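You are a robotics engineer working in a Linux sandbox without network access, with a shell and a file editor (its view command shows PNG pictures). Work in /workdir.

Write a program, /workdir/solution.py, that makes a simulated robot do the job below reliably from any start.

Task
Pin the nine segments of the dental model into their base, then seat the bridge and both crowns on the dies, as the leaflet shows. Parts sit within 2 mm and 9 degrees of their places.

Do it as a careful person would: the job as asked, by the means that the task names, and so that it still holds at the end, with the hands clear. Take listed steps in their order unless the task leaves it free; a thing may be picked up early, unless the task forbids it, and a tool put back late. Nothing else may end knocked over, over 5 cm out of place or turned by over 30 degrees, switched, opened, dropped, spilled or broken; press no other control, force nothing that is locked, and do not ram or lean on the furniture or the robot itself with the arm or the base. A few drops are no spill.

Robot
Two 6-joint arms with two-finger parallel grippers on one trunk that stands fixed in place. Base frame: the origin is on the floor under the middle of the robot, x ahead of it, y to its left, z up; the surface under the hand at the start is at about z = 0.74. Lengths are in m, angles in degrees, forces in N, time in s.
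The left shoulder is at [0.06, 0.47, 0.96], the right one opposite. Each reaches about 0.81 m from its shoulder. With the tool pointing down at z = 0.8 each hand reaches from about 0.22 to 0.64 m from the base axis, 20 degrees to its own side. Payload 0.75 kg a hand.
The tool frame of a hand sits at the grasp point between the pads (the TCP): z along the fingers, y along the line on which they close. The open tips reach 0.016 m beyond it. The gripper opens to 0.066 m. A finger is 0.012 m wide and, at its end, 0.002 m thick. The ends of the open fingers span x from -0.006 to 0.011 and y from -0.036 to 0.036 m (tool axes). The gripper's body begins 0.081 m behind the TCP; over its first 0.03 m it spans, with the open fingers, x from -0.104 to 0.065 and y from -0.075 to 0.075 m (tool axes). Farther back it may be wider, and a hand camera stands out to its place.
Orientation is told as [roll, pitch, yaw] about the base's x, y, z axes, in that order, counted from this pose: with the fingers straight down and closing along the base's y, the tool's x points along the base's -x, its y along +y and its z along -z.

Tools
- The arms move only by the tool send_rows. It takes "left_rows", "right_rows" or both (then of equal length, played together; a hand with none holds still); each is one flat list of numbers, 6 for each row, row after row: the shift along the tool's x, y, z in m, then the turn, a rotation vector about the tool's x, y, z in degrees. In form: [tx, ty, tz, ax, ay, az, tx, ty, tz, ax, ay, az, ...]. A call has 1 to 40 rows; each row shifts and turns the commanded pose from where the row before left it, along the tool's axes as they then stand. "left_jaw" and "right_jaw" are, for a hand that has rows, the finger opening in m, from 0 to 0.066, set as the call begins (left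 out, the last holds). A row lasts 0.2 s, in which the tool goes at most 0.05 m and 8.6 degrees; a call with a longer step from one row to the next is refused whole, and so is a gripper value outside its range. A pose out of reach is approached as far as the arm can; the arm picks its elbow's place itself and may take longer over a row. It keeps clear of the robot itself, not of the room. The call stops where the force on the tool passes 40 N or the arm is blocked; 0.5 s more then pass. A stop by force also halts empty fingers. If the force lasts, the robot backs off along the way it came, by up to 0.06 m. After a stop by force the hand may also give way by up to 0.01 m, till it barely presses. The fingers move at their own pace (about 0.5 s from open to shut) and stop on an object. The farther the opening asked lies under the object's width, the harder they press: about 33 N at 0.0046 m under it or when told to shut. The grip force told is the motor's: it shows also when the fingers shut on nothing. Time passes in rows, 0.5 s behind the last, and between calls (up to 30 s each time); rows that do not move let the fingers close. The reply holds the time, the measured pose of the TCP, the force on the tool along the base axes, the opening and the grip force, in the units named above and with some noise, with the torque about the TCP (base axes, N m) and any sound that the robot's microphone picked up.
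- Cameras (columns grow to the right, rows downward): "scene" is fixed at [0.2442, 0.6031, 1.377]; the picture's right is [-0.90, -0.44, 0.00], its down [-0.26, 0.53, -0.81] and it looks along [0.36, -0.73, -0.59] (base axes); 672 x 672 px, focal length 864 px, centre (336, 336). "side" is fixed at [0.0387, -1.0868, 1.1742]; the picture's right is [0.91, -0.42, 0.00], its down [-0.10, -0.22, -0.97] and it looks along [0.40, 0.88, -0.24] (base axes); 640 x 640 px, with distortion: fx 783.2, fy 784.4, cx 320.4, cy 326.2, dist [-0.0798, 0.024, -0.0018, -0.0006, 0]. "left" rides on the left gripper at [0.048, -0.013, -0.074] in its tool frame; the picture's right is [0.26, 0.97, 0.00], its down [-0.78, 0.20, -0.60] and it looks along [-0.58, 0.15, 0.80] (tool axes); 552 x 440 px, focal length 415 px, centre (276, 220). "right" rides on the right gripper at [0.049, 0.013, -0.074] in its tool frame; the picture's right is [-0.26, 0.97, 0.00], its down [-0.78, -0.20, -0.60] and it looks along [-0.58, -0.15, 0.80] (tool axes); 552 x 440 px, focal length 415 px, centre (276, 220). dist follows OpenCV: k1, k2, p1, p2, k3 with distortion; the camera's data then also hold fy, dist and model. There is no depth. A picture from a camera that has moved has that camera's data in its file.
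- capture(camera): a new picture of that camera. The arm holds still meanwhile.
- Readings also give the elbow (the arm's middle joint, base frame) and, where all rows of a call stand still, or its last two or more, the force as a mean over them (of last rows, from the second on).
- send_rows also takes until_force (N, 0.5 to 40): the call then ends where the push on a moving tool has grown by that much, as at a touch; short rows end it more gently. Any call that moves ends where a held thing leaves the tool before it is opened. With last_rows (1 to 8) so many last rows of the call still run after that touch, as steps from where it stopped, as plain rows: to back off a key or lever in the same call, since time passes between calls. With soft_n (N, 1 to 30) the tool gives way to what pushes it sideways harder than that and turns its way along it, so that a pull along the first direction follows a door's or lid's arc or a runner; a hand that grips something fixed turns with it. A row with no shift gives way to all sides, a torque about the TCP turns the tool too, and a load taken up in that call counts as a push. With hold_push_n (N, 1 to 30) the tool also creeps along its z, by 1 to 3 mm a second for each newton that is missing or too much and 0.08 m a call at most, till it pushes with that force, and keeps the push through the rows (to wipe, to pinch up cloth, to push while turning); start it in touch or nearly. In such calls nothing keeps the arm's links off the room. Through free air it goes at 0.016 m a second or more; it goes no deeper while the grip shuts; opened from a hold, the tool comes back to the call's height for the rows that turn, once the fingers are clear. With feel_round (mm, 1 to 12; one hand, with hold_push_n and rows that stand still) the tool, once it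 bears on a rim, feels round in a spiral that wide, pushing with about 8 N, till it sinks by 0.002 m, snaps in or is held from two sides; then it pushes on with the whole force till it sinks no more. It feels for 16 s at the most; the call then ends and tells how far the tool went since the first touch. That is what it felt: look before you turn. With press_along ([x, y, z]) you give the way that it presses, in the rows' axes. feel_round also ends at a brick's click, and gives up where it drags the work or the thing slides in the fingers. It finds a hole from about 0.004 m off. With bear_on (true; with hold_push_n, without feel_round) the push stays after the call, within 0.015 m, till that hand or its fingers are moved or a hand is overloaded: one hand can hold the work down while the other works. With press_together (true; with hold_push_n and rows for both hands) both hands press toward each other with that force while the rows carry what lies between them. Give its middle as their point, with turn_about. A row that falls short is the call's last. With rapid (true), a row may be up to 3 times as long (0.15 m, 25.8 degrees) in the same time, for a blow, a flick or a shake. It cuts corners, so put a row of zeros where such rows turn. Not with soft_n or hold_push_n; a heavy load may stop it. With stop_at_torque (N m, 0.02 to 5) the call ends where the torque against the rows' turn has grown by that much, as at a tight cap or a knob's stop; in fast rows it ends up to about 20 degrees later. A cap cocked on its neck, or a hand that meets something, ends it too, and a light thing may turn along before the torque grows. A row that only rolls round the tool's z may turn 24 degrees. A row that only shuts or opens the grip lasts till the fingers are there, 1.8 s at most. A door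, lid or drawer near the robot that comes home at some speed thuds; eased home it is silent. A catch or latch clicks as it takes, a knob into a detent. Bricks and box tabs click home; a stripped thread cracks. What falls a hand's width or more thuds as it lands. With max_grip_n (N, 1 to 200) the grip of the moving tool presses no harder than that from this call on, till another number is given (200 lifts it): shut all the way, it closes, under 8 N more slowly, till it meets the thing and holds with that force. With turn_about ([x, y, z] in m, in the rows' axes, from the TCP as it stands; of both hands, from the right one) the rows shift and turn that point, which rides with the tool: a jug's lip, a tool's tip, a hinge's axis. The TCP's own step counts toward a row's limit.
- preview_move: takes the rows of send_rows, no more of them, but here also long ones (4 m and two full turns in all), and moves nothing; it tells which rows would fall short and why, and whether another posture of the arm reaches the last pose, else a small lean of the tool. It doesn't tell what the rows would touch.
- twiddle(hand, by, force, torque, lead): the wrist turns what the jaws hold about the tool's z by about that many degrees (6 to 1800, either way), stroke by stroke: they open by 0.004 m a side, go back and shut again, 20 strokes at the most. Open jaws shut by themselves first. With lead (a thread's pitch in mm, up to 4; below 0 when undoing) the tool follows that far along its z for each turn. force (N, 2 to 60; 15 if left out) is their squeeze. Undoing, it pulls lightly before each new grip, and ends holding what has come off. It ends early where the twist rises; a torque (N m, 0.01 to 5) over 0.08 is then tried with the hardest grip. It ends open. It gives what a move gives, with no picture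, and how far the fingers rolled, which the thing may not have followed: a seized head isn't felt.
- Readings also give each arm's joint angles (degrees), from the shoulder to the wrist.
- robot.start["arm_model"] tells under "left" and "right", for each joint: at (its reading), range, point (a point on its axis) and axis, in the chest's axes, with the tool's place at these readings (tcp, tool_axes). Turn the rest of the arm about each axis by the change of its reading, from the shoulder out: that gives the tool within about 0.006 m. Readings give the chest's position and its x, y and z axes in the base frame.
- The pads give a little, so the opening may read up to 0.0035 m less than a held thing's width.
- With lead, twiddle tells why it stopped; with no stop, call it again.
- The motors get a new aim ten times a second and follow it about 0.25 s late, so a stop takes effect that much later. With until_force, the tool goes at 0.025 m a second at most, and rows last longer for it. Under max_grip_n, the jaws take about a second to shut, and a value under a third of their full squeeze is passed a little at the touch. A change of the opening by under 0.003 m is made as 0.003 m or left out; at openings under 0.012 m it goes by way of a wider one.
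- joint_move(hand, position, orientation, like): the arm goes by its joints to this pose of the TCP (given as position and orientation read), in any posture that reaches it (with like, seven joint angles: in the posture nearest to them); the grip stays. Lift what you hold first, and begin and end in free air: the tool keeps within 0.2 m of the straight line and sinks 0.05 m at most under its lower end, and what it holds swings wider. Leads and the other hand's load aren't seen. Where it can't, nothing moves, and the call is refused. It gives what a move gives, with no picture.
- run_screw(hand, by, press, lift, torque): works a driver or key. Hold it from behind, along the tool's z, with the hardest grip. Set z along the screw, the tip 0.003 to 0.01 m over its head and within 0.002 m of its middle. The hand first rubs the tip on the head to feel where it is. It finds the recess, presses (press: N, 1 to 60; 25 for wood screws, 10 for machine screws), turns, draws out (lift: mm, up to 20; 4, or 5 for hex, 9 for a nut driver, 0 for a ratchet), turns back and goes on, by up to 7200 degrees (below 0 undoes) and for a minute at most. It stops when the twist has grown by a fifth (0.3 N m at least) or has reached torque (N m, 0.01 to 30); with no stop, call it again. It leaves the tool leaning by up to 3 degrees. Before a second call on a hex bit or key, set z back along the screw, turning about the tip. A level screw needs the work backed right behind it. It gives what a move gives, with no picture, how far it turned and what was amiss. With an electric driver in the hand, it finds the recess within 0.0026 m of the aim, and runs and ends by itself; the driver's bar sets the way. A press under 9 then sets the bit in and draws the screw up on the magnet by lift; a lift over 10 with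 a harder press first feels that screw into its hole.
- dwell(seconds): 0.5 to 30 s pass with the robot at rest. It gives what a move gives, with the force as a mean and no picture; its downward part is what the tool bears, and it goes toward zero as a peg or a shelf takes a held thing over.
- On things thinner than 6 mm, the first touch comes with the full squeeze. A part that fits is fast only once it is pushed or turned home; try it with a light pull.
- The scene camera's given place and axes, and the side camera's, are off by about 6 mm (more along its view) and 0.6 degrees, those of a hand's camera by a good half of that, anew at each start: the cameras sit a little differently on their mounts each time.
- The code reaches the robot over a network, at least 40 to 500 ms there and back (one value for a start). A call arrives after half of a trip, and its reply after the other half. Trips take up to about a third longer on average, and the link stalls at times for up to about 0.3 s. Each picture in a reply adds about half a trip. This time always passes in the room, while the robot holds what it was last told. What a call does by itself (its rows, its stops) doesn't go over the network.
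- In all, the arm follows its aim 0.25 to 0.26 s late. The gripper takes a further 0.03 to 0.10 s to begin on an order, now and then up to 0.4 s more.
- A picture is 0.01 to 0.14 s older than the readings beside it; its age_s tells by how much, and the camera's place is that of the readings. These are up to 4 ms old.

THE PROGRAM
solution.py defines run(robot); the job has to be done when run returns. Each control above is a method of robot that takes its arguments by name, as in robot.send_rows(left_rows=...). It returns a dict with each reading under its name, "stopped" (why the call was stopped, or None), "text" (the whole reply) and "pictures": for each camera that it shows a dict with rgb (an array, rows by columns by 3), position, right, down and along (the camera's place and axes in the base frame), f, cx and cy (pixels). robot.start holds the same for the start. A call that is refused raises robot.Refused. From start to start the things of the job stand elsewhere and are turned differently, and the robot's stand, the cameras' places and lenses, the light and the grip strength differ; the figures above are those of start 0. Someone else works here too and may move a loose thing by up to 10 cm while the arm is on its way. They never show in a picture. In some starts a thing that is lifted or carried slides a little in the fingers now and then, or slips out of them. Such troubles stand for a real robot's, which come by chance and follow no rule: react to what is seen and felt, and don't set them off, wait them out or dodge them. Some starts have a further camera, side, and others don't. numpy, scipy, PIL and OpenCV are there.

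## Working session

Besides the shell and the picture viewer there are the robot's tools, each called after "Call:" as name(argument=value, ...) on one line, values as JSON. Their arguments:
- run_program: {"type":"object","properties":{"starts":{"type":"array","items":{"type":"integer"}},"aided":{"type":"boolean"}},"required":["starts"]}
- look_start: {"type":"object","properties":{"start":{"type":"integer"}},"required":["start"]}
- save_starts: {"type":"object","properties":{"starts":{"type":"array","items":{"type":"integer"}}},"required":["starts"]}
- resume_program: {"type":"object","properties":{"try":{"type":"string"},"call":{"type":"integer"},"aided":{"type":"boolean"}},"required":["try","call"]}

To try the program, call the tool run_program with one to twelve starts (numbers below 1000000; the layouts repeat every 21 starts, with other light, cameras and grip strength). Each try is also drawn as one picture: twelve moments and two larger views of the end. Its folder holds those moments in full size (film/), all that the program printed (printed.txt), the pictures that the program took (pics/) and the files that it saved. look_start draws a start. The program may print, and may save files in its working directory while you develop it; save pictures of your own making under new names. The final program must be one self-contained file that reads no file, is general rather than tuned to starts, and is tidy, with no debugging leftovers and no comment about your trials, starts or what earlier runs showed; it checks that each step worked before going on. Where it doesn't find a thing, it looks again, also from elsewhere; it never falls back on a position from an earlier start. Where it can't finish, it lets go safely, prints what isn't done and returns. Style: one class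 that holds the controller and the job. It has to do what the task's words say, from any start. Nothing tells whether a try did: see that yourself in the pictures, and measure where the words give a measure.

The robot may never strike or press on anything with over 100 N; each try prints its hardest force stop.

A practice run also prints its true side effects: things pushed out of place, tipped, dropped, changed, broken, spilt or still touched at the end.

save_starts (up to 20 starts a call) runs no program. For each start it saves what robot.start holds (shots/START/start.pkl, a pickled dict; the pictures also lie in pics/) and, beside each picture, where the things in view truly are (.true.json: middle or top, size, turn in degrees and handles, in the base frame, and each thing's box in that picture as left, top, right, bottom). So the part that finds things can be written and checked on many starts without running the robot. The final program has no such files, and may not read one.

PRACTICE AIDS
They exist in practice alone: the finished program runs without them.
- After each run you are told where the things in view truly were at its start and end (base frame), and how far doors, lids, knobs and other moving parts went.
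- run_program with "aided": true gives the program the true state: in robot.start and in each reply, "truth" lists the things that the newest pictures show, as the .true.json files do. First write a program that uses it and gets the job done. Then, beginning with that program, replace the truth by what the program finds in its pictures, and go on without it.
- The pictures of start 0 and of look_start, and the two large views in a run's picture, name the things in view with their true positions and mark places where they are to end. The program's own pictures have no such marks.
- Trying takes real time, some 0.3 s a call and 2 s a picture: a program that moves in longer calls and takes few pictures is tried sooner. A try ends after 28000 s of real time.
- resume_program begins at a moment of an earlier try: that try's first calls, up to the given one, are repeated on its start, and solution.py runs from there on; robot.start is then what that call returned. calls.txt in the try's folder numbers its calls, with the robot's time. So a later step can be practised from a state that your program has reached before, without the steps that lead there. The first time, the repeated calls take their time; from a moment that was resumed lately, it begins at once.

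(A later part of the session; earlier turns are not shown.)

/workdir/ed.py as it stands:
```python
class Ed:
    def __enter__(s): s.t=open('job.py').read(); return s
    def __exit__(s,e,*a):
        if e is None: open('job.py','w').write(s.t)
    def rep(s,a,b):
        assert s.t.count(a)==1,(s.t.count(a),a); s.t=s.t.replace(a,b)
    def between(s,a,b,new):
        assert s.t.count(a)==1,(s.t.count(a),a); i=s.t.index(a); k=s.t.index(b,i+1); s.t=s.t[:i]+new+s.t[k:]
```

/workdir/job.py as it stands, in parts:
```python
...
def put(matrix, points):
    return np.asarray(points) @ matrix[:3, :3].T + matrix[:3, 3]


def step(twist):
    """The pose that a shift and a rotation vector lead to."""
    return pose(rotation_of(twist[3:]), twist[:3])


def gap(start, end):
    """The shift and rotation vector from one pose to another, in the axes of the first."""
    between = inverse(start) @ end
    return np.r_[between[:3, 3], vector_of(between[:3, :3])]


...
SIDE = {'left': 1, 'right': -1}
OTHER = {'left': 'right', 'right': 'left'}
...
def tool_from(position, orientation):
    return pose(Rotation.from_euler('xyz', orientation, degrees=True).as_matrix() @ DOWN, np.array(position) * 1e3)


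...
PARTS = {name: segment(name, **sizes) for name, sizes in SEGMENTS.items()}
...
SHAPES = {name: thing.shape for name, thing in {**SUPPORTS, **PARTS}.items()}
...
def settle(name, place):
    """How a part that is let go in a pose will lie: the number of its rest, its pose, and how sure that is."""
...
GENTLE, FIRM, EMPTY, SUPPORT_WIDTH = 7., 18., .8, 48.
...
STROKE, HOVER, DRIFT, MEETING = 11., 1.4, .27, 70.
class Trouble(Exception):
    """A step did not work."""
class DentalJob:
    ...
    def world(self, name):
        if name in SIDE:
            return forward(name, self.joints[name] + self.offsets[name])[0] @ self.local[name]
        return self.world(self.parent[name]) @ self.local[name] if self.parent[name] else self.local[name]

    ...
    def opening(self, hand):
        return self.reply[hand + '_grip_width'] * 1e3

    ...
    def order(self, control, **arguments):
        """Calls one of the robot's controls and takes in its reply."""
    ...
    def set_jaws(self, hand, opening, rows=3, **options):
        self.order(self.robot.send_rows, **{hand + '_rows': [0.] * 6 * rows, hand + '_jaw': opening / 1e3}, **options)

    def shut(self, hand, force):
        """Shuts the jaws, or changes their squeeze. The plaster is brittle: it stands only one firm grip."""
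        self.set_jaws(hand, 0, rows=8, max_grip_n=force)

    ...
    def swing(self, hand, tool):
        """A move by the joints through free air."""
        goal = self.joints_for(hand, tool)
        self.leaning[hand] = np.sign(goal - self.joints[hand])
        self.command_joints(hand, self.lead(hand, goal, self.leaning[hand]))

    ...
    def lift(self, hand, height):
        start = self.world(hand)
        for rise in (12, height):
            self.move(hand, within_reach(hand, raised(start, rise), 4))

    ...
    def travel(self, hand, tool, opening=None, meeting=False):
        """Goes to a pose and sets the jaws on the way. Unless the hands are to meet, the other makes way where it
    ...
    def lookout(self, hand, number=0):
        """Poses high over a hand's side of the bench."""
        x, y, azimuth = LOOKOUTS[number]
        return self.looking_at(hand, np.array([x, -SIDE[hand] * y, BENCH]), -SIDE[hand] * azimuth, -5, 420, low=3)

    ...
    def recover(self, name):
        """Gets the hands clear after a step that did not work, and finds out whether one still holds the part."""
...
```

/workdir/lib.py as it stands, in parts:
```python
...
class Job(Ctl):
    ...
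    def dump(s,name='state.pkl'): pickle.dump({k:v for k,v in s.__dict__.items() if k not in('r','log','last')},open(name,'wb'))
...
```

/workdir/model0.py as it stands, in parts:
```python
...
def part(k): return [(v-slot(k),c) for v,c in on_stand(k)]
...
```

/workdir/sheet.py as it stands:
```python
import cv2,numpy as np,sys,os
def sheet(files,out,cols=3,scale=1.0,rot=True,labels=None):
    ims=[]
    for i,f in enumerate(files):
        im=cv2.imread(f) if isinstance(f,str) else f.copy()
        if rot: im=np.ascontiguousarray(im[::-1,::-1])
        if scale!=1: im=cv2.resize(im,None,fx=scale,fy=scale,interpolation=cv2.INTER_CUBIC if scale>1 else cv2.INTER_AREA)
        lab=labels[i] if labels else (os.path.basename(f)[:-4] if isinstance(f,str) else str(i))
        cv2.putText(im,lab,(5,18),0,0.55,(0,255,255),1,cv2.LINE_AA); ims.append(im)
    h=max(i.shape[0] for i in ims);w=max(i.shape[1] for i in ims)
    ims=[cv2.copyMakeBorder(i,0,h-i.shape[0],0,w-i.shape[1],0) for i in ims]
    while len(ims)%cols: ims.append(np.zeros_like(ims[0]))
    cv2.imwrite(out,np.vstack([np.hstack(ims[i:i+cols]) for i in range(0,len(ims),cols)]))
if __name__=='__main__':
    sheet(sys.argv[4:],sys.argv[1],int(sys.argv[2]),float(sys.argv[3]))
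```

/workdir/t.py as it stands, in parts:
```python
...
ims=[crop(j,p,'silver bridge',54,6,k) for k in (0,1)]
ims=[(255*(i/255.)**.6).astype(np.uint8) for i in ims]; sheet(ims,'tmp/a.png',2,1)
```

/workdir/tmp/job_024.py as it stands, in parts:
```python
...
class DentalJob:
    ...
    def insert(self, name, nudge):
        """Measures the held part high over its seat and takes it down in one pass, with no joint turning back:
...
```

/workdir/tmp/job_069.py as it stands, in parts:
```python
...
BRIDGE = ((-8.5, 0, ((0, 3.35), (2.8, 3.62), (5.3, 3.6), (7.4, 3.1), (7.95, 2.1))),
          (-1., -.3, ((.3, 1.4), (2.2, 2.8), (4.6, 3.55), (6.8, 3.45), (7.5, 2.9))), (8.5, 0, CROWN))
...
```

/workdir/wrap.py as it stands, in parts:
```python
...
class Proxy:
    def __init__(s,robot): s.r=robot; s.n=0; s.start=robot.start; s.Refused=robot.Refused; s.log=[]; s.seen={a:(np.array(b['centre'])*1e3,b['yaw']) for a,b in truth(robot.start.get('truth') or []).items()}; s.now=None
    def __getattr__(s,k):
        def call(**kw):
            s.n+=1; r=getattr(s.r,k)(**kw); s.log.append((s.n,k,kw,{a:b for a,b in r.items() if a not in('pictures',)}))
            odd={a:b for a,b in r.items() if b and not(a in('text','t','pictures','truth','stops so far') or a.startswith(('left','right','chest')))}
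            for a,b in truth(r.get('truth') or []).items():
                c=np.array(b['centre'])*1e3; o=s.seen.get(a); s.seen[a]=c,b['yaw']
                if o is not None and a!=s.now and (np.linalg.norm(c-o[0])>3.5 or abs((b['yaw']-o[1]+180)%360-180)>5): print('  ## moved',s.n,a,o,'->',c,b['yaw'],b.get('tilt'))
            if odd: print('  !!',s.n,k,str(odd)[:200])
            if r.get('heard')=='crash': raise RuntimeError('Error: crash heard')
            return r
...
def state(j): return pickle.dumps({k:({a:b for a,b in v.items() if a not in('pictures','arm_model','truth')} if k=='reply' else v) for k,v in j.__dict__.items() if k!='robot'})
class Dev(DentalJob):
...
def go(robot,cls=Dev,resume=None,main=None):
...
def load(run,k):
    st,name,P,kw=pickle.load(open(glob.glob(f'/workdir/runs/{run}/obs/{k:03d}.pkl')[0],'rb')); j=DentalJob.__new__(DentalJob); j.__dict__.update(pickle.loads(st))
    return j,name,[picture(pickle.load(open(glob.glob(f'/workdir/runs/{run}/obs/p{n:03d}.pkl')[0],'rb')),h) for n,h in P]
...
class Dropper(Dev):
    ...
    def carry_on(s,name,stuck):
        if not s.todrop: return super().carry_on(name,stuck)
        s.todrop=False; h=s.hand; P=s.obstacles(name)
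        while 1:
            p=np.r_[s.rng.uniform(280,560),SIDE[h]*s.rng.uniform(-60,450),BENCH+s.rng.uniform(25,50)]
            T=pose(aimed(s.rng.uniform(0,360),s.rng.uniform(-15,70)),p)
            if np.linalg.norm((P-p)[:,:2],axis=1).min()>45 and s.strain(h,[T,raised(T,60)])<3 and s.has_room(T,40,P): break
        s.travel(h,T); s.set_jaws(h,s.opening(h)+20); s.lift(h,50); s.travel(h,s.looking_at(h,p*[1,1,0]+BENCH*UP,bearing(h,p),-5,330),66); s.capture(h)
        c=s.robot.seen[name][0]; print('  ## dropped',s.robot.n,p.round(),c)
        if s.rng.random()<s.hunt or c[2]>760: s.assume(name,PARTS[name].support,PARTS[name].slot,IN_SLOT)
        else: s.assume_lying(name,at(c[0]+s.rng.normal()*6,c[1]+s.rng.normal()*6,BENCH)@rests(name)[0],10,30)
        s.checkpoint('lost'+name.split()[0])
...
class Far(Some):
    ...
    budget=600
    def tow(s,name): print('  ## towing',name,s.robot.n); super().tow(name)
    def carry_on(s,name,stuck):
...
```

```bash
cd /workdir && python3 - <<'E'
from ed import Ed
with Ed() as e:
    e.rep("from functools import lru_cache\n","from contextlib import suppress\nfrom functools import lru_cache\n")
    e.between('''        tool = self.command[hand] = tool_from(position, orientation)''','''    def swing(''','''        tool = tool_from(position, orientation)
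        if min(np.linalg.norm((each - self.command[OTHER[hand]])[:3, 3]) for each in (before, tool)) > MEETING:
            self.order(self.robot.joint_move, hand=hand, position=position, orientation=orientation,
                       like=np.insert(np.degrees(joints), 2, 0).tolist())
        else:
            way = gap(before, tool)
            count = int(max(np.linalg.norm(way[:3]) / 12, np.degrees(np.linalg.norm(way[3:])) / 4)) + 2
            stops = [step(way * share) for share in np.linspace(0, 1, count + 1)]
            rows = np.array([gap(*pair) for pair in zip(stops, stops[1:])]) * np.repeat([1e-3, np.degrees(1)], 3)
            self.order(self.robot.send_rows, **{hand + '_rows': rows.ravel().tolist()})
        self.command[hand] = tool

''')
    e.rep('''    def recover(self, name):
        """Gets the hands clear after a step that did not work, and finds out whether one still holds the part."""
''','''    def recover(self, name, afresh):
        """Gets the hands clear after a step that did not work, and finds out whether one still holds the part.
        To start afresh both go back to their own sides, in whichever order the robot allows."""
''')
    e.rep('''                self.lift(hand, 30)
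        if self.parent[name] in SIDE:
            self.hand, held''','''                self.lift(hand, 30)
        for hand in (OTHER[self.hand], self.hand, OTHER[self.hand]) if afresh else ():
            with suppress(Trouble):
                self.travel(hand, self.lookout(hand))
        if self.parent[name] in SIDE:
            self.hand, held''')
    e.rep("self.recover(name)\n","self.recover(name, afresh=upsets > 1)\n")
    e.rep("self.carry_on(name, stuck=upsets > 2)","self.carry_on(name, stuck=upsets > (1 if PARTS[name].dies else 2))")
E
cat >> wrap.py <<'E'
class Slipper(Some):
    """lets a part fall while it is lifted, carried or aimed"""
    budget=750; stages=(.45,.3,.25); left=None
    def tow(s,name): print('  ## towing',name,s.robot.n); super().tow(name)
    def fit(s,name):
        s.left=None; s.part=name; super().fit(name)
    def carry_on(s,name,stuck): return Dev.carry_on(s,name,stuck)
    def match_bridge(s,p,places):
        pickle.dump((state(s),BRIDGE,[(p.n,p.hand)],(places,())),open('obs/b%03d.pkl'%p.n,'wb')); m,F=super().match_bridge(p,places); T=F[m.argmax()]
        print('   matched c%d r%d yaw %.0f m%.0f'%(p.n,settle(BRIDGE,T)[0],np.degrees(np.arctan2(T[1,0],T[0,0])),m.max()),'true',s.robot.seen.get(BRIDGE),s.robot.tilt.get(BRIDGE)); return m,F
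    def command_joints(s,hand,joints):
        super().command_joints(hand,joints); name=getattr(s,'part',None)
        if name and s.todrop and s.parent[name]==hand:
            if s.left is None: s.left=s.rng.integers(*[(1,4),(4,8),(8,18)][s.rng.choice(3,p=s.stages)])
            s.left-=1
            if s.left<=0:
                s.todrop=False; s.set_jaws(hand,s.opening(hand)+12); s.shut(hand,FIRM); print('  ## dropped',s.robot.n,put(s.world(name),SHAPES[name].middle).round(),'opening',s.opening(hand))
                raise Trouble('a move was stopped (let go)')
E
sed -i "s/s.log=\[\]; s.seen=/s.log=[]; s.tilt={}; s.seen=/; s/s.seen\[a\]=c,b\['yaw'\]$/s.seen[a]=c,b['yaw']; s.tilt[a]=b.get('tilt')/" wrap.py && grep -c "s.tilt" wrap.py
cat > solution.py <<'E'
import sys; sys.path.insert(0,'/workdir')
from wrap import *
class T(Slipper):
    parts=('pur','red','sil'); chance={'sil':1}; stages=(.55,.45,0)
def run(robot): go(robot,T)
E
awk 'length>120' job.py | grep -v "print('   "; python3 -c "import solution"; cat sm.py
```

```text
2
"""sm.py runs: one line per part"""
import sys,glob,re
ALL='-a' in sys.argv
for run in sys.argv[1:]:
  for d in sorted(glob.glob(f'runs/{run}*')):
    T=open(d+'/full.txt').read(); print(d[5:],*[l for l in T.split('== ')[0].split('\n') if 'FAIL' in l or '##' in l or '!!' in l or 'Giving' in l])
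    short=[]
    for blk in T.split('== ')[1:]:
        L=blk.split('\n'); out=L[0].split()[0]+'@'+L[0].split()[2]; n=0
        for l in L[1:]:
            s=l.split()
            if not s: continue
            f=[float(x) for x in re.findall(r'-?\d+\.\d*(?:e-?\d+)?',l)]
            if s[0]=='width': out+=' w%.1f/%.1f'%tuple(f[:2])
            elif s[0]=='grip': out+=' g'
            elif s[0]=='aim': n+=1; last=f
            elif s[0]=='enter':
                if n: out+=' | a%d(%.1f,%.1f)'%(n,last[1],last[2]); n=0
                out+=' e%.1f'%f[2]
            elif s[0]=='at': seat=f
            elif s[0]=='room': out+=' IN(%.1f,%.1f) r%.1f'%(seat[0],seat[1],f[0])
            elif s[0]=='free': out+=' rel%.1f'%f[0]
            elif s[0]=='SEATED': out+=' S[%.1f %.1f %.1f|%.0f %.0f %.0f]'%tuple(f[:6])
            elif s[0]=='!!' or s[0]=='##' or 'Trouble:' in l or s[0] in('Trying','Giving') or 'Error' in l: out+=' <'+l.strip()[:110]+'>'
        tries=out.count('|')-out.count('S['); odd='<' in out or tries>2 or out.count(' g')>3 or out.count(' w')!=1 or out.count('S[')!=1
        if odd or ALL: print('  ',out+(' a%d..'%n if n else ''))
        else: short.append('%s%d/%d'%(L[0][:2],out.count(' g'),tries))
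    print('   ok:',*short)
```

Call:
run_program(starts=[147,148,149,150,151,152], aided=true)

```text
start 147: the program ran to its end; ended at 312 s after 300 calls; force stops 0; side effects: none; picture: runs/070_start147/film.png
truly, at the start (base frame, m): front teeth segment middle [0.59, 0.202, 0.768], turned -57.0 degrees; canine segment middle [0.613, 0.162, 0.768], turned -57.0 degrees; premolar segment middle [0.5, -0.177, 0.768], turned -85.0 degrees; blue die middle [0.51, -0.286, 0.767], turned -85.0 degrees; green die middle [0.632, 0.133, 0.767], turned -57.0 degrees; purple die middle [0.503, -0.212, 0.767], turned -85.0 degrees; bare ridge segment middle [0.513, -0.319, 0.763], turned -85.0 degrees; red die middle [0.561, 0.242, 0.767], turned -57.0 degrees; back molar segment middle [0.507, -0.248, 0.767], turned -85.0 degrees; gold crown middle [0.598, -0.21, 0.75], turned -87.0 degrees; white crown middle [0.603, -0.3, 0.75], turned -87.0 degrees; silver bridge middle [0.601, -0.255, 0.75], turned 3.0 degrees; die stand middle [0.507, -0.248, 0.751], turned -85.0 degrees; mixing tile middle [0.6, -0.255, 0.743], turned -87.0 degrees
truly, at the end (base frame, m): front teeth segment middle [0.59, 0.202, 0.768], turned -57.0 degrees; canine segment middle [0.613, 0.162, 0.768], turned -57.0 degrees; premolar segment middle [0.5, -0.177, 0.768], turned -85.0 degrees; blue die middle [0.51, -0.286, 0.767], turned -85.0 degrees; green die middle [0.632, 0.133, 0.767], turned -57.0 degrees; purple die middle [0.53, -0.05, 0.789], turned -27.0 degrees; bare ridge segment middle [0.513, -0.319, 0.763], turned -85.0 degrees; red die middle [0.546, -0.056, 0.789], turned -13.0 degrees; back molar segment middle [0.507, -0.248, 0.767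], turned -85.0 degrees; gold crown middle [0.598, -0.21, 0.75], turned -87.0 degrees; white crown middle [0.603, -0.3, 0.75], turned -87.0 degrees; silver bridge middle [0.539, -0.053, 0.803], turned -20.0 degrees; die stand middle [0.596, 0.187, 0.751], turned -57.0 degrees; die stand middle [0.507, -0.248, 0.751], turned -85.0 degrees; mixing tile middle [0.6, -0.255, 0.743], turned -87.0 degrees; leaflet middle [0.827, 0.007, 0.873], turned -89.0 degrees
done 3 cpu 36

start 148: the program ran to its end; ended at 327 s after 334 calls; force stops 0; side effects: none; picture: runs/070_start148/film.png
truly, at the start (base frame, m): front teeth segment middle [0.59, 0.222, 0.768], turned -106.0 degrees; canine segment middle [0.574, 0.178, 0.768], turned -106.0 degrees; premolar segment middle [0.407, -0.116, 0.768], turned -86.0 degrees; blue die middle [0.416, -0.225, 0.767], turned -86.0 degrees; green die middle [0.564, 0.145, 0.767], turned -106.0 degrees; purple die middle [0.41, -0.151, 0.767], turned -86.0 degrees; bare ridge segment middle [0.418, -0.258, 0.763], turned -86.0 degrees; red die middle [0.601, 0.27, 0.767], turned -106.0 degrees; back molar segment middle [0.413, -0.187, 0.767], turned -86.0 degrees; gold crown middle [0.577, -0.194, 0.75], turned -114.0 degrees; white crown middle [0.541, -0.277, 0.75], turned -114.0 degrees; silver bridge middle [0.559, -0.236, 0.75], turned -24.0 degrees; die stand middle [0.413, -0.187, 0.751], turned -86.0 degrees; mixing tile middle [0.559, -0.235, 0.743], turned -114.0 degrees; die stand middle [0.582, 0.207, 0.751], turned -106.0 degrees
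truly, at the end (base frame, m): front teeth segment middle [0.57, 0.228, 0.768], turned -95.0 degrees; canine segment middle [0.562, 0.182, 0.768], turned -95.0 degrees; premolar segment middle [0.407, -0.116, 0.768], turned -86.0 degrees; blue die middle [0.416, -0.225, 0.767], turned -86.0 degrees; green die middle [0.559, 0.148, 0.767], turned -95.0 degrees; purple die middle [0.53, -0.05, 0.789], turned -27.0 degrees; bare ridge segment middle [0.418, -0.258, 0.763], turned -86.0 degrees; red die middle [0.546, -0.056, 0.789], turned -12.0 degrees; back molar segment middle [0.413, -0.187, 0.767], turned -86.0 degrees; gold crown middle [0.577, -0.194, 0.75], turned -114.0 degrees; white crown middle [0.541, -0.277, 0.75], turned -114.0 degrees; silver bridge middle [0.538, -0.053, 0.803], turned -19.0 degrees; die stand middle [0.565, 0.212, 0.751], turned -95.0 degrees; mixing tile middle [0.559, -0.235, 0.743], turned -114.0 degrees; die stand middle [0.413, -0.187, 0.751], turned -86.0 degrees; leaflet middle [0.773, -0.014, 0.873], turned -87.0 degrees
done 3 cpu 48

start 149: the program ran to its end; ended at 289 s after 265 calls; force stops 0; side effects: none; picture: runs/070_start149/film.png
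truly, at the start (base frame, m): front teeth segment middle [0.546, 0.183, 0.768], turned -96.0 degrees; canine segment middle [0.538, 0.137, 0.768], turned -96.0 degrees; premolar segment middle [0.443, -0.173, 0.768], turned -86.0 degrees; blue die middle [0.452, -0.283, 0.767], turned -86.0 degrees; green die middle [0.534, 0.103, 0.767], turned -96.0 degrees; purple die middle [0.446, -0.209, 0.767], turned -86.0 degrees; bare ridge segment middle [0.454, -0.316, 0.763], turned -86.0 degrees; red die middle [0.548, 0.232, 0.767], turned -96.0 degrees; back molar segment middle [0.449, -0.245, 0.767], turned -86.0 degrees; gold crown middle [0.544, -0.187, 0.75], turned -98.0 degrees; white crown middle [0.533, -0.276, 0.75], turned -98.0 degrees; silver bridge middle [0.539, -0.232, 0.75], turned -8.0 degrees; die stand middle [0.541, 0.167, 0.751], turned -96.0 degrees; die stand middle [0.449, -0.245, 0.751], turned -86.0 degrees; mixing tile middle [0.538, -0.232, 0.743], turned -98.0 degrees; leaflet middle [0.71, 0.125, 0.873], turned -91.0 degrees
truly, at the end (base frame, m): front teeth segment middle [0.546, 0.183, 0.768], turned -96.0 degrees; canine segment middle [0.538, 0.137, 0.768], turned -96.0 degrees; premolar segment middle [0.443, -0.173, 0.768], turned -86.0 degrees; blue die middle [0.452, -0.283, 0.767], turned -86.0 degrees; green die middle [0.534, 0.103, 0.767], turned -96.0 degrees; purple die middle [0.53, -0.05, 0.789], turned -27.0 degrees; bare ridge segment middle [0.454, -0.316, 0.763], turned -86.0 degrees; red die middle [0.546, -0.056, 0.789], turned -11.0 degrees; back molar segment middle [0.449, -0.245, 0.767], turned -86.0 degrees; gold crown middle [0.544, -0.187, 0.75], turned -98.0 degrees; white crown middle [0.533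, -0.276, 0.75], turned -98.0 degrees; silver bridge middle [0.539, -0.053, 0.803], turned -19.0 degrees; die stand middle [0.541, 0.167, 0.751], turned -96.0 degrees; leaflet middle [0.71, 0.125, 0.873], turned -91.0 degrees; die stand middle [0.449, -0.245, 0.751], turned -86.0 degrees; mixing tile middle [0.538, -0.232, 0.743], turned -98.0 degrees
done 3 cpu 31

start 150: the program ran to its end; ended at 291 s after 270 calls; force stops 0; side effects: none; picture: runs/070_start150/film.png
truly, at the start (base frame, m): front teeth segment middle [0.441, 0.126, 0.768], turned -118.0 degrees; canine segment middle [0.416, 0.086, 0.768], turned -118.0 degrees; premolar segment middle [0.401, -0.168, 0.768], turned -71.0 degrees; blue die middle [0.437, -0.272, 0.767], turned -71.0 degrees; green die middle [0.4, 0.056, 0.767], turned -118.0 degrees; purple die middle [0.413, -0.202, 0.767], turned -71.0 degrees; bare ridge segment middle [0.448, -0.304, 0.763], turned -71.0 degrees; red die middle [0.461, 0.17, 0.767], turned -118.0 degrees; back molar segment middle [0.425, -0.236, 0.767], turned -71.0 degrees; gold crown middle [0.604, -0.192, 0.75], turned -106.0 degrees; white crown middle [0.58, -0.279, 0.75], turned -106.0 degrees; silver bridge middle [0.592, -0.236, 0.75], turned -16.0 degrees; die stand middle [0.425, -0.236, 0.751], turned -71.0 degrees; die stand middle [0.43, 0.113, 0.751], turned -118.0 degrees; mixing tile middle [0.592, -0.236, 0.743], turned -106.0 degrees
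truly, at the end (base frame, m): front teeth segment middle [0.441, 0.126, 0.768], turned -118.0 degrees; canine segment middle [0.416, 0.086, 0.768], turned -118.0 degrees; premolar segment middle [0.401, -0.168, 0.768], turned -71.0 degrees; blue die middle [0.437, -0.272, 0.767], turned -71.0 degrees; green die middle [0.4, 0.056, 0.767], turned -118.0 degrees; purple die middle [0.53, -0.05, 0.789], turned -26.0 degrees; bare ridge segment middle [0.448, -0.304, 0.763], turned -71.0 degrees; red die middle [0.546, -0.056, 0.789], turned -11.0 degrees; back molar segment middle [0.425, -0.236, 0.767], turned -71.0 degrees; gold crown middle [0.604, -0.192, 0.75], turned -106.0 degrees; white crown middle [0.58, -0.279, 0.75], turned -106.0 degrees; silver bridge middle [0.538, -0.053, 0.803], turned -19.0 degrees; die stand middle [0.43, 0.113, 0.751], turned -118.0 degrees; die stand middle [0.425, -0.236, 0.751], turned -71.0 degrees; mixing tile middle [0.592, -0.236, 0.743], turned -106.0 degrees; leaflet middle [0.779, -0.056, 0.873], turned -93.0 degrees
done 3 cpu 30

start 151: the program ran to its end; ended at 1289 s after 964 calls; force stops 0; side effects: none; picture: runs/070_start151/film.png
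truly, at the start (base frame, m): front teeth segment middle [0.485, 0.14, 0.768], turned -79.0 degrees; canine segment middle [0.491, 0.093, 0.768], turned -79.0 degrees; premolar segment middle [0.442, -0.109, 0.768], turned -89.0 degrees; blue die middle [0.443, -0.218, 0.767], turned -89.0 degrees; green die middle [0.498, 0.06, 0.767], turned -79.0 degrees; purple die middle [0.442, -0.144, 0.767], turned -89.0 degrees; bare ridge segment middle [0.444, -0.252, 0.763], turned -89.0 degrees; red die middle [0.473, 0.187, 0.767], turned -79.0 degrees; back molar segment middle [0.443, -0.18, 0.767], turned -89.0 degrees; gold crown middle [0.632, -0.173, 0.75], turned -100.0 degrees; white crown middle [0.617, -0.262, 0.75], turned -100.0 degrees; silver bridge middle [0.625, -0.218, 0.75], turned -10.0 degrees; die stand middle [0.485, 0.123, 0.751], turned -79.0 degrees; die stand middle [0.443, -0.18, 0.751], turned -89.0 degrees; mixing tile middle [0.624, -0.218, 0.743], turned -100.0 degrees
truly, at the end (base frame, m): front teeth segment middle [0.485, 0.14, 0.768], turned -79.0 degrees; canine segment middle [0.491, 0.093, 0.768], turned -79.0 degrees; premolar segment middle [0.442, -0.109, 0.768], turned -89.0 degrees; blue die middle [0.443, -0.218, 0.767], turned -89.0 degrees; green die middle [0.498, 0.06, 0.767], turned -79.0 degrees; purple die middle [0.53, -0.05, 0.789], turned -27.0 degrees; bare ridge segment middle [0.444, -0.252, 0.763], turned -89.0 degrees; red die middle [0.546, -0.056, 0.789], turned -13.0 degrees; back molar segment middle [0.443, -0.18, 0.767], turned -89.0 degrees; gold crown middle [0.632, -0.173, 0.75], turned -100.0 degrees; white crown middle [0.616, -0.262, 0.75], turned -100.0 degrees; silver bridge middle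 [0.365, 0.423, 0.744], turned 147.0 degrees; die stand middle [0.443, -0.18, 0.751], turned -89.0 degrees; die stand middle [0.485, 0.123, 0.751], turned -79.0 degrees; mixing tile middle [0.624, -0.218, 0.743], turned -100.0 degrees
done 2 cpu 254

start 152: the program ran to its end; ended at 306 s after 301 calls; force stops 0; side effects: none; picture: runs/070_start152/film.png
truly, at the start (base frame, m): front teeth segment middle [0.399, 0.18, 0.768], turned -53.0 degrees; canine segment middle [0.425, 0.142, 0.768], turned -53.0 degrees; premolar segment middle [0.378, -0.136, 0.768], turned -81.0 degrees; blue die middle [0.396, -0.244, 0.767], turned -81.0 degrees; green die middle [0.445, 0.114, 0.767], turned -53.0 degrees; purple die middle [0.384, -0.171, 0.767], turned -81.0 degrees; bare ridge segment middle [0.401, -0.277, 0.763], turned -81.0 degrees; red die middle [0.367, 0.217, 0.767], turned -53.0 degrees; back molar segment middle [0.39, -0.207, 0.767], turned -81.0 degrees; gold crown middle [0.533, -0.115, 0.75], turned -124.0 degrees; white crown middle [0.483, -0.19, 0.75], turned -124.0 degrees; silver bridge middle [0.508, -0.153, 0.75], turned -34.0 degrees; die stand middle [0.406, 0.166, 0.751], turned -53.0 degrees; die stand middle [0.39, -0.207, 0.751], turned -81.0 degrees; mixing tile middle [0.508, -0.153, 0.743], turned -124.0 degrees
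truly, at the end (base frame, m): front teeth segment middle [0.399, 0.18, 0.768], turned -53.0 degrees; canine segment middle [0.425, 0.142, 0.768], turned -53.0 degrees; premolar segment middle [0.378, -0.136, 0.768], turned -81.0 degrees; blue die middle [0.396, -0.244, 0.767], turned -81.0 degrees; green die middle [0.445, 0.114, 0.767], turned -53.0 degrees; purple die middle [0.53, -0.05, 0.789], turned -27.0 degrees; bare ridge segment middle [0.401, -0.277, 0.763], turned -81.0 degrees; red die middle [0.546, -0.056, 0.789], turned -12.0 degrees; back molar segment middle [0.39, -0.207, 0.767], turned -81.0 degrees; gold crown middle [0.533, -0.115, 0.75], turned -124.0 degrees; white crown middle [0.483, -0.19, 0.75], turned -124.0 degrees; silver bridge middle [0.538, -0.053, 0.803], turned -19.0 degrees; mixing tile middle [0.508, -0.153, 0.743], turned -124.0 degrees; die stand middle [0.406, 0.166, 0.751], turned -53.0 degrees; leaflet middle [0.774, -0.03, 0.873], turned -82.0 degrees; die stand middle [0.39, -0.207, 0.751], turned -81.0 degrees
done 3 cpu 30
```

```bash
cd /workdir; for d in runs/070_*; do echo $d; sed -n '/== silver/,$p' $d/full.txt | grep "##\|Trying\|matched\|carry\|plan\|lay\|SEATED\|!!\|Error" | cut -c1-170; done
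```

```text
runs/070_start147
   plan right 2.220320884891295 None 10.076138150496956 [np.float64(34.0), np.float64(30.0)] [np.float64(11.0), np.float64(30.0)]
  ## dropped 238 [ 601. -257.  778.] opening 0.0
Trying again: a move was stopped (let go).
   plan right 2.7439911909175096 None 10.00460266405979 [np.float64(25.0), np.float64(30.0)] [np.float64(1.0), np.float64(30.0)]
   carry 1.7825579312774082 inf
   SEATED silver bridge [-0.03  0.09 -0.37] [-0.01  0.64 -0.56]
## end silver bridge 300 (array([539., -53., 803.]), -20.0)
runs/070_start148
   plan right 2.2892376095156424 None 10.014406836469838 [np.float64(-4.0), np.float64(35.0)] [np.float64(1.0), np.float64(35.0)]
  ## dropped 264 [ 556. -234.  779.] opening 0.0
Trying again: a move was stopped (let go).
   plan right 2.4504694740759145 None 10.004602664059789 [np.float64(3.0), np.float64(30.0)] [np.float64(6.0), np.float64(30.0)]
   carry 1.9204682841029115 inf
   SEATED silver bridge [-0.3   0.06 -0.19] [ 0.44  0.33 -0.57]
## end silver bridge 334 (array([538., -53., 803.]), -19.0)
runs/070_start149
   plan right 3.178701485283458 None 10.042562111562976 [np.float64(33.0), np.float64(25.0)] [np.float64(22.0), np.float64(25.0)]
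   carry 2.304902029000705 inf
  ## dropped 228 [539. -49. 810.] opening 0.0
Trying again: a move was stopped (let go).
   SEATED silver bridge [-0.14  0.05 -0.12] [ 0.25 -0.7  -0.6 ]
## end silver bridge 265 (array([539., -53., 803.]), -19.0)
runs/070_start150
   plan right 2.4395127181142304 None 10.00460266405979 [np.float64(4.0), np.float64(30.0)] [np.float64(0.0), np.float64(30.0)]
   carry 1.7019676220805524 inf
  ## dropped 244 [530. -54. 809.] opening 0.0
Trying again: a move was stopped (let go).
   SEATED silver bridge [-0.3   0.08 -0.02] [-0.01  0.7   0.32]
## end silver bridge 270 (array([538., -53., 803.]), -19.0)
runs/070_start151
   plan right 2.3048941718129115 None 10.076138150496956 [np.float64(20.0), np.float64(30.0)] [np.float64(11.0), np.float64(30.0)]
   carry 1.5338765856931236 inf
  ## dropped 255 [ 632. -214.  834.] opening 0.0
Trying again: a move was stopped (let go).
   matched c281 r2 yaw 2 m347 true (array([ 629., -221.,  750.]), 4.0) 85
   matched c286 r3 yaw 6 m328 true (array([ 629., -221.,  750.]), 4.0) 85
   plan right 8.25670393862816 3 8.01096666758014 [np.float64(-1.0), np.float64(-36.0)] [np.float64(37.0), np.float64(91.0)]
   carry inf 54004.61581134757
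  ## laying silver bridge 329
   lay 8.061899608666584 None [270.   -60.   743.98] 44.705906654284476
   matched c351 r2 yaw -70 m175 true (array([269., -45., 744.]), -72.0) 85
   matched c355 r2 yaw -70 m139 true (array([269., -45., 744.]), -72.0) 85
   plan left 15.371125768597105 2 25.17150505617207 [np.float64(-155.0), np.float64(-23.0)] [np.float64(-114.0), np.float64(-112.0)]
Trying again: the fingers get no hold on the silver bridge.
   matched c524 r3 yaw -66 m175 true (array([269., -45., 744.]), -72.0) 85
   matched c528 r2 yaw -70 m156 true (array([269., -45., 744.]), -72.0) 85
   plan right 10.734274282751663 2 8.249939383479251 [np.float64(110.0), np.float64(-31.0)] [np.float64(-149.0), np.float64(91.0)]
Trying again: the fingers get no hold on the silver bridge.
   matched c692 r2 yaw -70 m156 true (array([269., -45., 744.]), -72.0) 85
   matched c698 r2 yaw -70 m211 true (array([269., -45., 744.]), -72.0) 85
   plan left 15.074771813205201 2 25.30462249259101 [np.float64(-161.0), np.float64(22.0)] [np.float64(-114.0), np.float64(112.0)]
   carry inf 12.97467218602113
  ## passing silver bridge 737
Trying again: the right hand is held up.
   carry inf 12.867650045685624
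  ## passing silver bridge 770
Trying again: the fingers get no hold on the silver bridge.
## gave up silver bridge Error: over budget
  ## laying silver bridge 943
   lay 12.513006701192944 1 [360.   420.   744.16] -39.76563558698205
## end silver bridge 964 (array([365., 423., 744.]), 147.0)
runs/070_start152
   plan right 2.245086536504206 None 10.014406836469838 [np.float64(-9.0), np.float64(35.0)] [np.float64(6.0), np.float64(35.0)]
  ## dropped 235 [ 509. -150.  761.] opening 0.0
Trying again: a move was stopped (let go).
   plan right 2.603796333751884 None 10.004602664059789 [np.float64(-10.0), np.float64(30.0)] [np.float64(6.0), np.float64(30.0)]
   carry 1.7166706676448864 inf
   SEATED silver bridge [-0.1   0.41 -0.33] [ 0.07 -0.15 -0.33]
## end silver bridge 301 (array([538., -53., 803.]), -19.0)
```

```bash
cd /workdir && sed -n '/matched c355/,$p' runs/070_start151/full.txt | grep -v "^    m" | cut -c1-110 | awk 'NR<=28 || (NR>=40 && NR<=62) || NR>=72' | head -120
```

```text
   matched c355 r2 yaw -70 m139 true (array([269., -45., 744.]), -72.0) 85
  o95 c355r silver FAIL 0.42/71 [0. 0. 0.] [0. 0. 0.] 0.2s
  o96 c355r silver FAIL 0.39/71 [0. 0. 0.] [0. 0. 0.] 0.3s
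  o97 c355r silver FAIL 0.39/71 [0. 0. 0.] [0. 0. 0.] 0.5s
  o98 c355r silver 0.54/69 [-0.7 -0.3 -0.1] [-2.5  0.1  2.3] 0.2s
  o99 c355r silver FAIL 0.38/72 [0. 0. 0.] [0. 0. 0.] 0.3s
  o100 c355r silver FAIL 0.39/72 [0. 0. 0.] [0. 0. 0.] 0.4s
   cost 15.371125768597105
   plan left 15.371125768597105 2 25.17150505617207 [np.float64(-155.0), np.float64(-23.0)] [np.float64(-114.0
  o101 c366l silver FAIL 0.35/143 [0. 0. 0.] [0. 0. 0.] 0.3s
  o102 c366l silver FAIL 0.38/142 [0. 0. 0.] [0. 0. 0.] 0.4s
  o103 c366l silver FAIL 0.42/142 [0. 0. 0.] [0. 0. 0.] 0.5s
  o104 c366l silver 0.51/141 [2.3 0.2 1.8] [-0.4  0.5 -0.1] 0.2s
  o105 c366l silver FAIL 0.40/141 [0. 0. 0.] [0. 0. 0.] 0.3s
  o106 c366l silver 0.46/140 [0.7 0.1 1.9] [1.4 1.2 0.1] 0.4s
  o107 c371l silver FAIL 0.33/151 [0. 0. 0.] [0. 0. 0.] 0.2s
  o108 c371l silver FAIL 0.40/151 [0. 0. 0.] [0. 0. 0.] 0.4s
  o109 c371l silver FAIL 0.34/152 [0. 0. 0.] [0. 0. 0.] 0.5s
  o110 c371l silver FAIL 0.40/151 [0. 0. 0.] [0. 0. 0.] 0.2s
  o111 c371l silver FAIL 0.38/151 [0. 0. 0.] [0. 0. 0.] 0.3s
  o112 c371l silver 0.42/150 [-0.  -0.7 -0.1] [-0.1 -0.4 -0.3] 0.5s
  o113 c389l silver FAIL 0.45/154 [0. 0. 0.] [0. 0. 0.] 0.2s
  o114 c389l silver FAIL 0.35/157 [0. 0. 0.] [0. 0. 0.] 0.4s
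  o115 c389l silver FAIL 0.28/158 [0. 0. 0.] [0. 0. 0.] 0.5s
  o116 c389l silver FAIL 0.36/154 [0. 0. 0.] [0. 0. 0.] 0.2s
  o117 c389l silver 0.44/154 [ 1.2 -0.6  0. ] [-0.1 -0.1  0.1] 0.4s
  o118 c389l silver 0.44/156 [1.8 0.7 0.3] [ 0.1 -1.   0.3] 0.5s
   grip miss [-0.64  1.46  0.86]
  o128 c452l silver FAIL 0.32/153 [0. 0. 0.] [0. 0. 0.] 0.2s
  o129 c452l silver FAIL 0.37/155 [0. 0. 0.] [0. 0. 0.] 0.3s
  o130 c452l silver FAIL 0.33/156 [0. 0. 0.] [0. 0. 0.] 0.4s
  o131 c452l silver FAIL 0.40/154 [0. 0. 0.] [0. 0. 0.] 0.1s
  o132 c452l silver FAIL 0.42/153 [0. 0. 0.] [0. 0. 0.] 0.3s
  o133 c452l silver 0.52/153 [ 1.4 -1.8 -0.5] [-0.7 -4.3 -0.3] 0.4s
   grip miss [-1.33  1.3   2.23]
  o134 c472l silver FAIL 0.33/153 [0. 0. 0.] [0. 0. 0.] 0.2s
  o135 c472l silver FAIL 0.35/153 [0. 0. 0.] [0. 0. 0.] 0.3s
  o136 c472l silver FAIL 0.39/154 [0. 0. 0.] [0. 0. 0.] 0.5s
  o137 c472l silver FAIL 0.41/152 [0. 0. 0.] [0. 0. 0.] 0.1s
  o138 c472l silver 0.47/152 [-1.7 -0.8 -0.3] [-0.2 -1.8 -0.3] 0.3s
  o139 c472l silver 0.51/152 [-1.7 -0.7 -0.3] [-0.2 -1.5 -0.3] 0.4s
   grip miss [ 1.07 -2.76  2.84]
  o140 c493l silver 0.47/153 [ 0.5 -0.1 -0. ] [ 0.2 -0.1 -0.1] 0.2s
  o141 c493l silver FAIL 0.41/156 [0. 0. 0.] [0. 0. 0.] 0.4s
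  o142 c493l silver FAIL 0.26/156 [0. 0. 0.] [0. 0. 0.] 0.5s
   grip miss [-0.67  1.34  2.15]
  o143 c514l silver FAIL 0.41/153 [0. 0. 0.] [0. 0. 0.] 0.2s
  o144 c514l silver FAIL 0.29/155 [0. 0. 0.] [0. 0. 0.] 0.3s
  o145 c514l silver FAIL 0.45/156 [0. 0. 0.] [0. 0. 0.] 0.4s
  o146 c514l silver 0.47/153 [-0.3 -0.6  0.2] [-0.1  0.5  0.1] 0.2s
  o147 c514l silver 0.52/153 [-0.3 -0.4  0.2] [0.1 1.8 0.1] 0.3s
  o152 c528r silver 0.50/73 [ 1.3  0.5 -0.1] [-2.7 -0.9 -2.9] 0.1s
  o153 c528r silver 0.60/69 [ 3.6 -1.1 -0.2] [-1.1 -1.2  4.4] 0.2s
   cost 10.734274282751663
   plan right 10.734274282751663 2 8.249939383479251 [np.float64(110.0), np.float64(-31.0)] [np.float64(-149.0
  o154 c536r silver FAIL 0.36/146 [0. 0. 0.] [0. 0. 0.] 0.2s
  o155 c536r silver FAIL 0.35/142 [0. 0. 0.] [0. 0. 0.] 0.3s
  o156 c536r silver FAIL 0.39/151 [0. 0. 0.] [0. 0. 0.] 0.4s
  o157 c536r silver FAIL 0.31/142 [0. 0. 0.] [0. 0. 0.] 0.2s
  o158 c536r silver 0.54/149 [-1.5 -0.4  1.8] [ 0.7  1.9 -0.4] 0.3s
  o159 c536r silver FAIL 0.37/143 [0. 0. 0.] [0. 0. 0.] 0.3s
  o160 c539r silver FAIL 0.39/162 [0. 0. 0.] [0. 0. 0.] 0.1s
  o161 c539r silver FAIL 0.36/161 [0. 0. 0.] [0. 0. 0.] 0.3s
  o162 c539r silver FAIL 0.30/161 [0. 0. 0.] [0. 0. 0.] 0.4s
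  o163 c539r silver 0.46/162 [-0.4  0.1 -0.4] [-0.4 -0.1 -0.2] 0.1s
  o164 c539r silver 0.46/161 [-0.5 -0.3 -0.3] [-0.4 -0.2 -0.2] 0.2s
  o165 c539r silver 0.46/162 [-0.5 -0.  -0.4] [-0.5 -0.2 -0.2] 0.3s
  o166 c557r silver FAIL 0.30/171 [0. 0. 0.] [0. 0. 0.] 0.2s
  o167 c557r silver FAIL 0.28/169 [0. 0. 0.] [0. 0. 0.] 0.4s
  o168 c557r silver FAIL 0.36/165 [0. 0. 0.] [0. 0. 0.] 0.5s
  o169 c557r silver 0.52/172 [-0.6 -0.2 -0.5] [-0.6 -0.3  0.2] 0.2s
  o170 c557r silver 0.51/174 [-3.4 -0.6 -0.3] [-0.  -0.1  0. ] 0.4s
  o171 c557r silver 0.55/178 [-0.6 -0.2 -0.5] [-0.4 -1.   0.3] 0.5s
   grip miss [0.48 0.64 0.96]
  o172 c578r silver FAIL 0.32/168 [0. 0. 0.] [0. 0. 0.] 0.2s
  o173 c578r silver FAIL 0.41/163 [0. 0. 0.] [0. 0. 0.] 0.3s
  o174 c578r silver FAIL 0.32/172 [0. 0. 0.] [0. 0. 0.] 0.4s
  o175 c578r silver 0.44/164 [-0.8 -0.  -0.6] [-0.4 -0.2  0.2] 0.2s
  o176 c578r silver 0.47/166 [-1.1  1.1 -0.5] [ 0.2  1.  -0.1] 0.3s
  o177 c578r silver 0.43/164 [-1.9 -0.  -0.4] [-0.1  0.7  0.1] 0.4s
   grip miss [-0.67 -1.71  0.62]
  o178 c599r silver FAIL 0.31/172 [0. 0. 0.] [0. 0. 0.] 0.2s
  o179 c599r silver FAIL 0.42/165 [0. 0. 0.] [0. 0. 0.] 0.4s
  o180 c599r silver FAIL 0.39/166 [0. 0. 0.] [0. 0. 0.] 0.5s
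  o181 c599r silver FAIL 0.41/175 [0. 0. 0.] [0. 0. 0.] 0.2s
  o182 c599r silver 0.50/180 [ 0.6 -1.  -0.2] [-0.5 -1.8  0.1] 0.3s
  o183 c599r silver 0.48/175 [0.5 0.1 0.1] [-0.   1.2 -0.1] 0.4s
   grip miss [-0.55  0.61  1.54]
  o184 c620r silver FAIL 0.34/176 [0. 0. 0.] [0. 0. 0.] 0.2s
  o185 c620r silver FAIL 0.40/164 [0. 0. 0.] [0. 0. 0.] 0.4s
  o186 c620r silver FAIL 0.37/165 [0. 0. 0.] [0. 0. 0.] 0.5s
  o187 c620r silver 0.51/179 [-0.6 -0.6 -0.1] [-0.2  0.3  0.2] 0.2s
  o188 c620r silver 0.46/182 [-1.4  1.3  0.1] [ 0.4  2.8 -0.1] 0.3s
  o189 c620r silver 0.47/182 [-1.3  1.4  0.3] [ 0.6  3.7 -0.2] 0.4s
   grip miss [ 1.5  -0.53  1.81]
  o190 c641r silver FAIL 0.32/169 [0. 0. 0.] [0. 0. 0.] 0.2s
  o191 c641r silver FAIL 0.28/167 [0. 0. 0.] [0. 0. 0.] 0.4s
  o192 c641r silver FAIL 0.40/164 [0. 0. 0.] [0. 0. 0.] 0.5s
  o193 c641r silver 0.43/170 [-1.7  0.2 -0. ] [0.1 0.2 0.2] 0.2s
  o194 c641r silver 0.53/168 [-0.4 -1.4  0.5] [0.3 1.5 0.4] 0.3s
  o195 c641r silver FAIL 0.39/170 [0. 0. 0.] [0. 0. 0.] 0.5s
   grip miss [-0.49 -0.99  2.54]
  o196 c662r silver FAIL 0.30/169 [0. 0. 0.] [0. 0. 0.] 0.2s
  o197 c662r silver FAIL 0.35/168 [0. 0. 0.] [0. 0. 0.] 0.4s
  o198 c662r silver FAIL 0.33/162 [0. 0. 0.] [0. 0. 0.] 0.5s
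  o199 c662r silver 0.49/178 [-0.4  0.4 -1. ] [ 0.  -0.5  0.1] 0.2s
  o200 c662r silver 0.44/176 [-0.5  0.5 -1.2] [-0.4 -1.4  0.1] 0.3s
  o201 c662r silver 0.51/180 [-0.7  1.1 -1.4] [-0.4 -2.1  0.3] 0.4s
   grip miss [-0.52 -1.27  1.4 ]
  o202 c683r silver FAIL 0.33/165 [0. 0. 0.] [0. 0. 0.] 0.2s
  o203 c683r silver FAIL 0.32/168 [0. 0. 0.] [0. 0. 0.] 0.3s
  o204 c683r silver FAIL 0.36/165 [0. 0. 0.] [0. 0. 0.] 0.4s
  o205 c683r silver 0.42/177 [-0.8 -0.3 -0. ] [0.  0.2 0.3] 0.2s
  o206 c683r silver 0.52/177 [-0.2  0.2  0.1] [0.1 1.6 0. ] 0.3s
  o207 c683r silver 0.46/169 [-3.4 -0.5  0.4] [0.3 2.6 0.1] 0.4s
   grip miss [ 0.61 -0.66  0.91]
Trying again: the fingers get no hold on the silver bridge.
   tried c692 60 15s [(np.int64(1), np.float64(11.4)), (np.int64(1), np.float64(8.7)), (np.int64(1), np.float6
   matched c692 r2 yaw -70 m156 true (array([269., -45., 744.]), -72.0) 85
   matched c698 r2 yaw -70 m211 true (array([269., -45., 744.]), -72.0) 85
```

```bash
cd /workdir && sed -n '/matched c698/,$p' runs/070_start151/full.txt | grep -v "FAIL" | cut -c1-100 | grep -v "^    m" | head -60; cat > tmp/cr.py <<'E'
import sys,glob,os; sys.path.insert(0,'/workdir')
import cv2,numpy as np
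from sheet import sheet
run=sys.argv[1]; half=int(sys.argv[2]); ims=[];L=[]
for n in sys.argv[3:]:
    n=int(n); im=cv2.imread(f'runs/{run}/obs/d{n:03d}.jpg'); f=f'runs/{run}/obs/c{n:03d}.npy'; c=np.load(f)*2 if os.path.exists(f) else np.array([552,440])
    ims.append(cv2.resize(cv2.getRectSubPix(im,(2*half,2*half),tuple(map(float,c))),(390,390))); L.append(str(n))
sheet(ims,'tmp/g.png',4,1,labels=L)
E
ls runs/070_start151/obs/d[789]*.jpg | xargs -n1 basename | tr '\n' ' '
```

```text
   matched c698 r2 yaw -70 m211 true (array([269., -45., 744.]), -72.0) 85
  o209 c698r silver 0.46/58 [ 4.2 -0.6 -2.2] [-2.1  0.9 -0.6] 0.2s
   cost 15.074771813205201
   plan left 15.074771813205201 2 25.30462249259101 [np.float64(-161.0), np.float64(22.0)] [np.float
  o211 c709l silver 0.62/198 [-0.7 -0.9  4.8] [-2.  -0.6  0.5] 0.3s
  o214 c714l silver 0.61/211 [ 0.3 -0.1 -0.3] [-0.3  0.4  0.3] 0.2s
  o217 c732l silver 0.59/215 [ 0.   0.3 -0.4] [-0.1 -0.   0. ] 0.2s
  o219 c732l silver 0.65/218 [-0.1  1.2 -1.6] [-0.4 -0.9 -0.1] 0.4s
   grip miss [-0.42 -0.27  0.05]
   width 25.2 25.30462249259101 0
  o220 c737l silver 0.65/187 [ 1.   0.9 -1.4] [-0.4 -0.   0.1] 0.2s
  o221 c737l silver 0.66/187 [ 1.   1.  -1.5] [-0.4 -0.   0.2] 0.2s
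  o222 c737l silver 0.69/188 [ 0.9  1.4 -1.9] [-0.3 -0.2  0.1] 0.2s
   carry inf 12.97467218602113
  ## passing silver bridge 737
   meet [407.78  52.64 927.79] [array([  30.,   36.,  106.,  114.,   75., -154.]), array([ 66.,  32.
  o223 c758r+759l silver 0.68/192 [1.1 0.8 0.6] [-0.4 -0.5 -0.1] 0.3s
  o224 c758r+759l silver 0.74/191 [ 0.4  0.7 -0.2] [-0.5 -0.8 -0.1] 0.4s
  o225 c762r silver 0.67/39 [ 1.   0.4 -0.2] [-0.1  0.2 -0.1] 0.2s
  o226 c762r silver 0.67/35 [-0.1  0.6  0.2] [-0.3  0.9 -1.1] 0.2s
  o227 c762r silver 0.53/28 [0.  1.5 0.4] [-14.   -2.    1.2] 0.2s
Trying again: the right hand is held up.
  o228 c770l silver 0.76/186 [-0.   0.6 -0.8] [ 0.3 -1.4 -0.9] 0.3s
  o229 c770l silver 0.72/181 [0.1 1.6 0.9] [17.2 -2.9 -1.9] 0.2s
   carry inf 12.867650045685624
  ## passing silver bridge 770
   meet [374.07 -48.65 917.69] [array([  50.,   40.,  106.,  155.,   65., -151.]), array([ 56.,  18.
  o235 c782r+783l silver 0.71/190 [-0.2  2.4 -1. ] [-0.2  0.1  0. ] 0.4s
  o236 c786r silver 0.45/19 [-2.7 -2.  -3.4] [0.1 0.1 0.1] 0.2s
  o237 c786r silver 0.39/12 [1.5 0.6 5.9] [-1.5 -0.8  0.4] 0.2s
  o238 c786r silver 0.32/29 [-2.6 -3.2 -3.4] [-11.3   4.9  -1.1] 0.2s
  o240 c791r silver 0.44/13 [-0.6 -1.2  1. ] [ 2.7 -0.2 -0.2] 0.2s
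  o241 c791r silver 0.38/45 [-0.4 -2.3  0.8] [-7.   0.3 -0. ] 0.2s
  o242 c809r silver 0.54/26 [1.2 1.  3.2] [ 0.4  1.  -0.6] 0.2s
  o243 c809r silver 0.62/27 [-0.1  0.1 -0.2] [ 0.1  0.6 -0.4] 0.2s
  o244 c809r silver 0.47/17 [ 0.   1.2 -0.3] [-0.1 -0.4 -0.9] 0.2s
   grip miss [-1.52 -0.75 -3.66]
  o245 c830r silver 0.58/31 [ 0.4 -0.   0.7] [-0.1 -0.2  0.3] 0.2s
  o246 c830r silver 0.59/31 [ 0.7 -0.2  0.7] [-1.2  0.7  0.3] 0.2s
   grip miss [1.01 0.24 1.84]
  o248 c851r silver 0.65/32 [ 0.4 -0.1  0.1] [-0.8  0.1 -0. ] 0.2s
  o249 c851r silver 0.58/35 [0.4 0.5 0.7] [ 1.8 -1.3  0.3] 0.2s
   grip miss [ 3.62 -0.3   3.47]
  o251 c872r silver 0.60/27 [0.1 0.1 0.7] [ 0.1  0.1 -0.1] 0.2s
  o252 c872r silver 0.59/27 [0.1 0.1 0.9] [-0.3  0.5 -0.3] 0.2s
  o253 c872r silver 0.66/27 [ 0.2 -0.1  0.6] [-0.8  2.3 -0.9] 0.2s
   grip miss [-2.51  0.53 -4.51]
  o254 c893r silver 0.62/25 [0.3 0.  0.4] [-0.4  0.2  0.1] 0.2s
  o255 c893r silver 0.61/24 [ 0.3 -0.1  0.4] [-1.3  1.  -0.1] 0.2s
   grip miss [-1.39  1.61 -0.06]
  o257 c914r silver 0.59/33 [-0.  -0.   0.2] [-0.1 -0.  -0.1] 0.2s
  o258 c914r silver 0.50/34 [ 0.1 -0.   0.1] [ 0.3 -1.   0.1] 0.2s
  o259 c914r silver 0.56/38 [ 0.3 -0.1  0.5] [-1.3 -4.8  1.4] 0.2s
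   grip miss [ 4.5  -2.58  3.89]
  o260 c935r silver 0.67/23 [0.2 0.3 0.4] [-0.1  0.1 -0. ] 0.2s
  o261 c935r silver 0.73/18 [ 0.1 -0.1  0.2] [-2.4  0.2 -0.1] 0.2s
   grip miss [-3.53  1.34 -3.46]
Trying again: the fingers get no hold on the silver bridge.
## gave up silver bridge Error: over budget
  ## laying silver bridge 943
d709.jpg d714.jpg d732.jpg d737.jpg d758.jpg d759.jpg d762.jpg d770.jpg d782.jpg d783.jpg d786.jpg d791.jpg d809.jpg d830.jpg d851.jpg d872.jpg d893.jpg d914.jpg d935.jpg 
```

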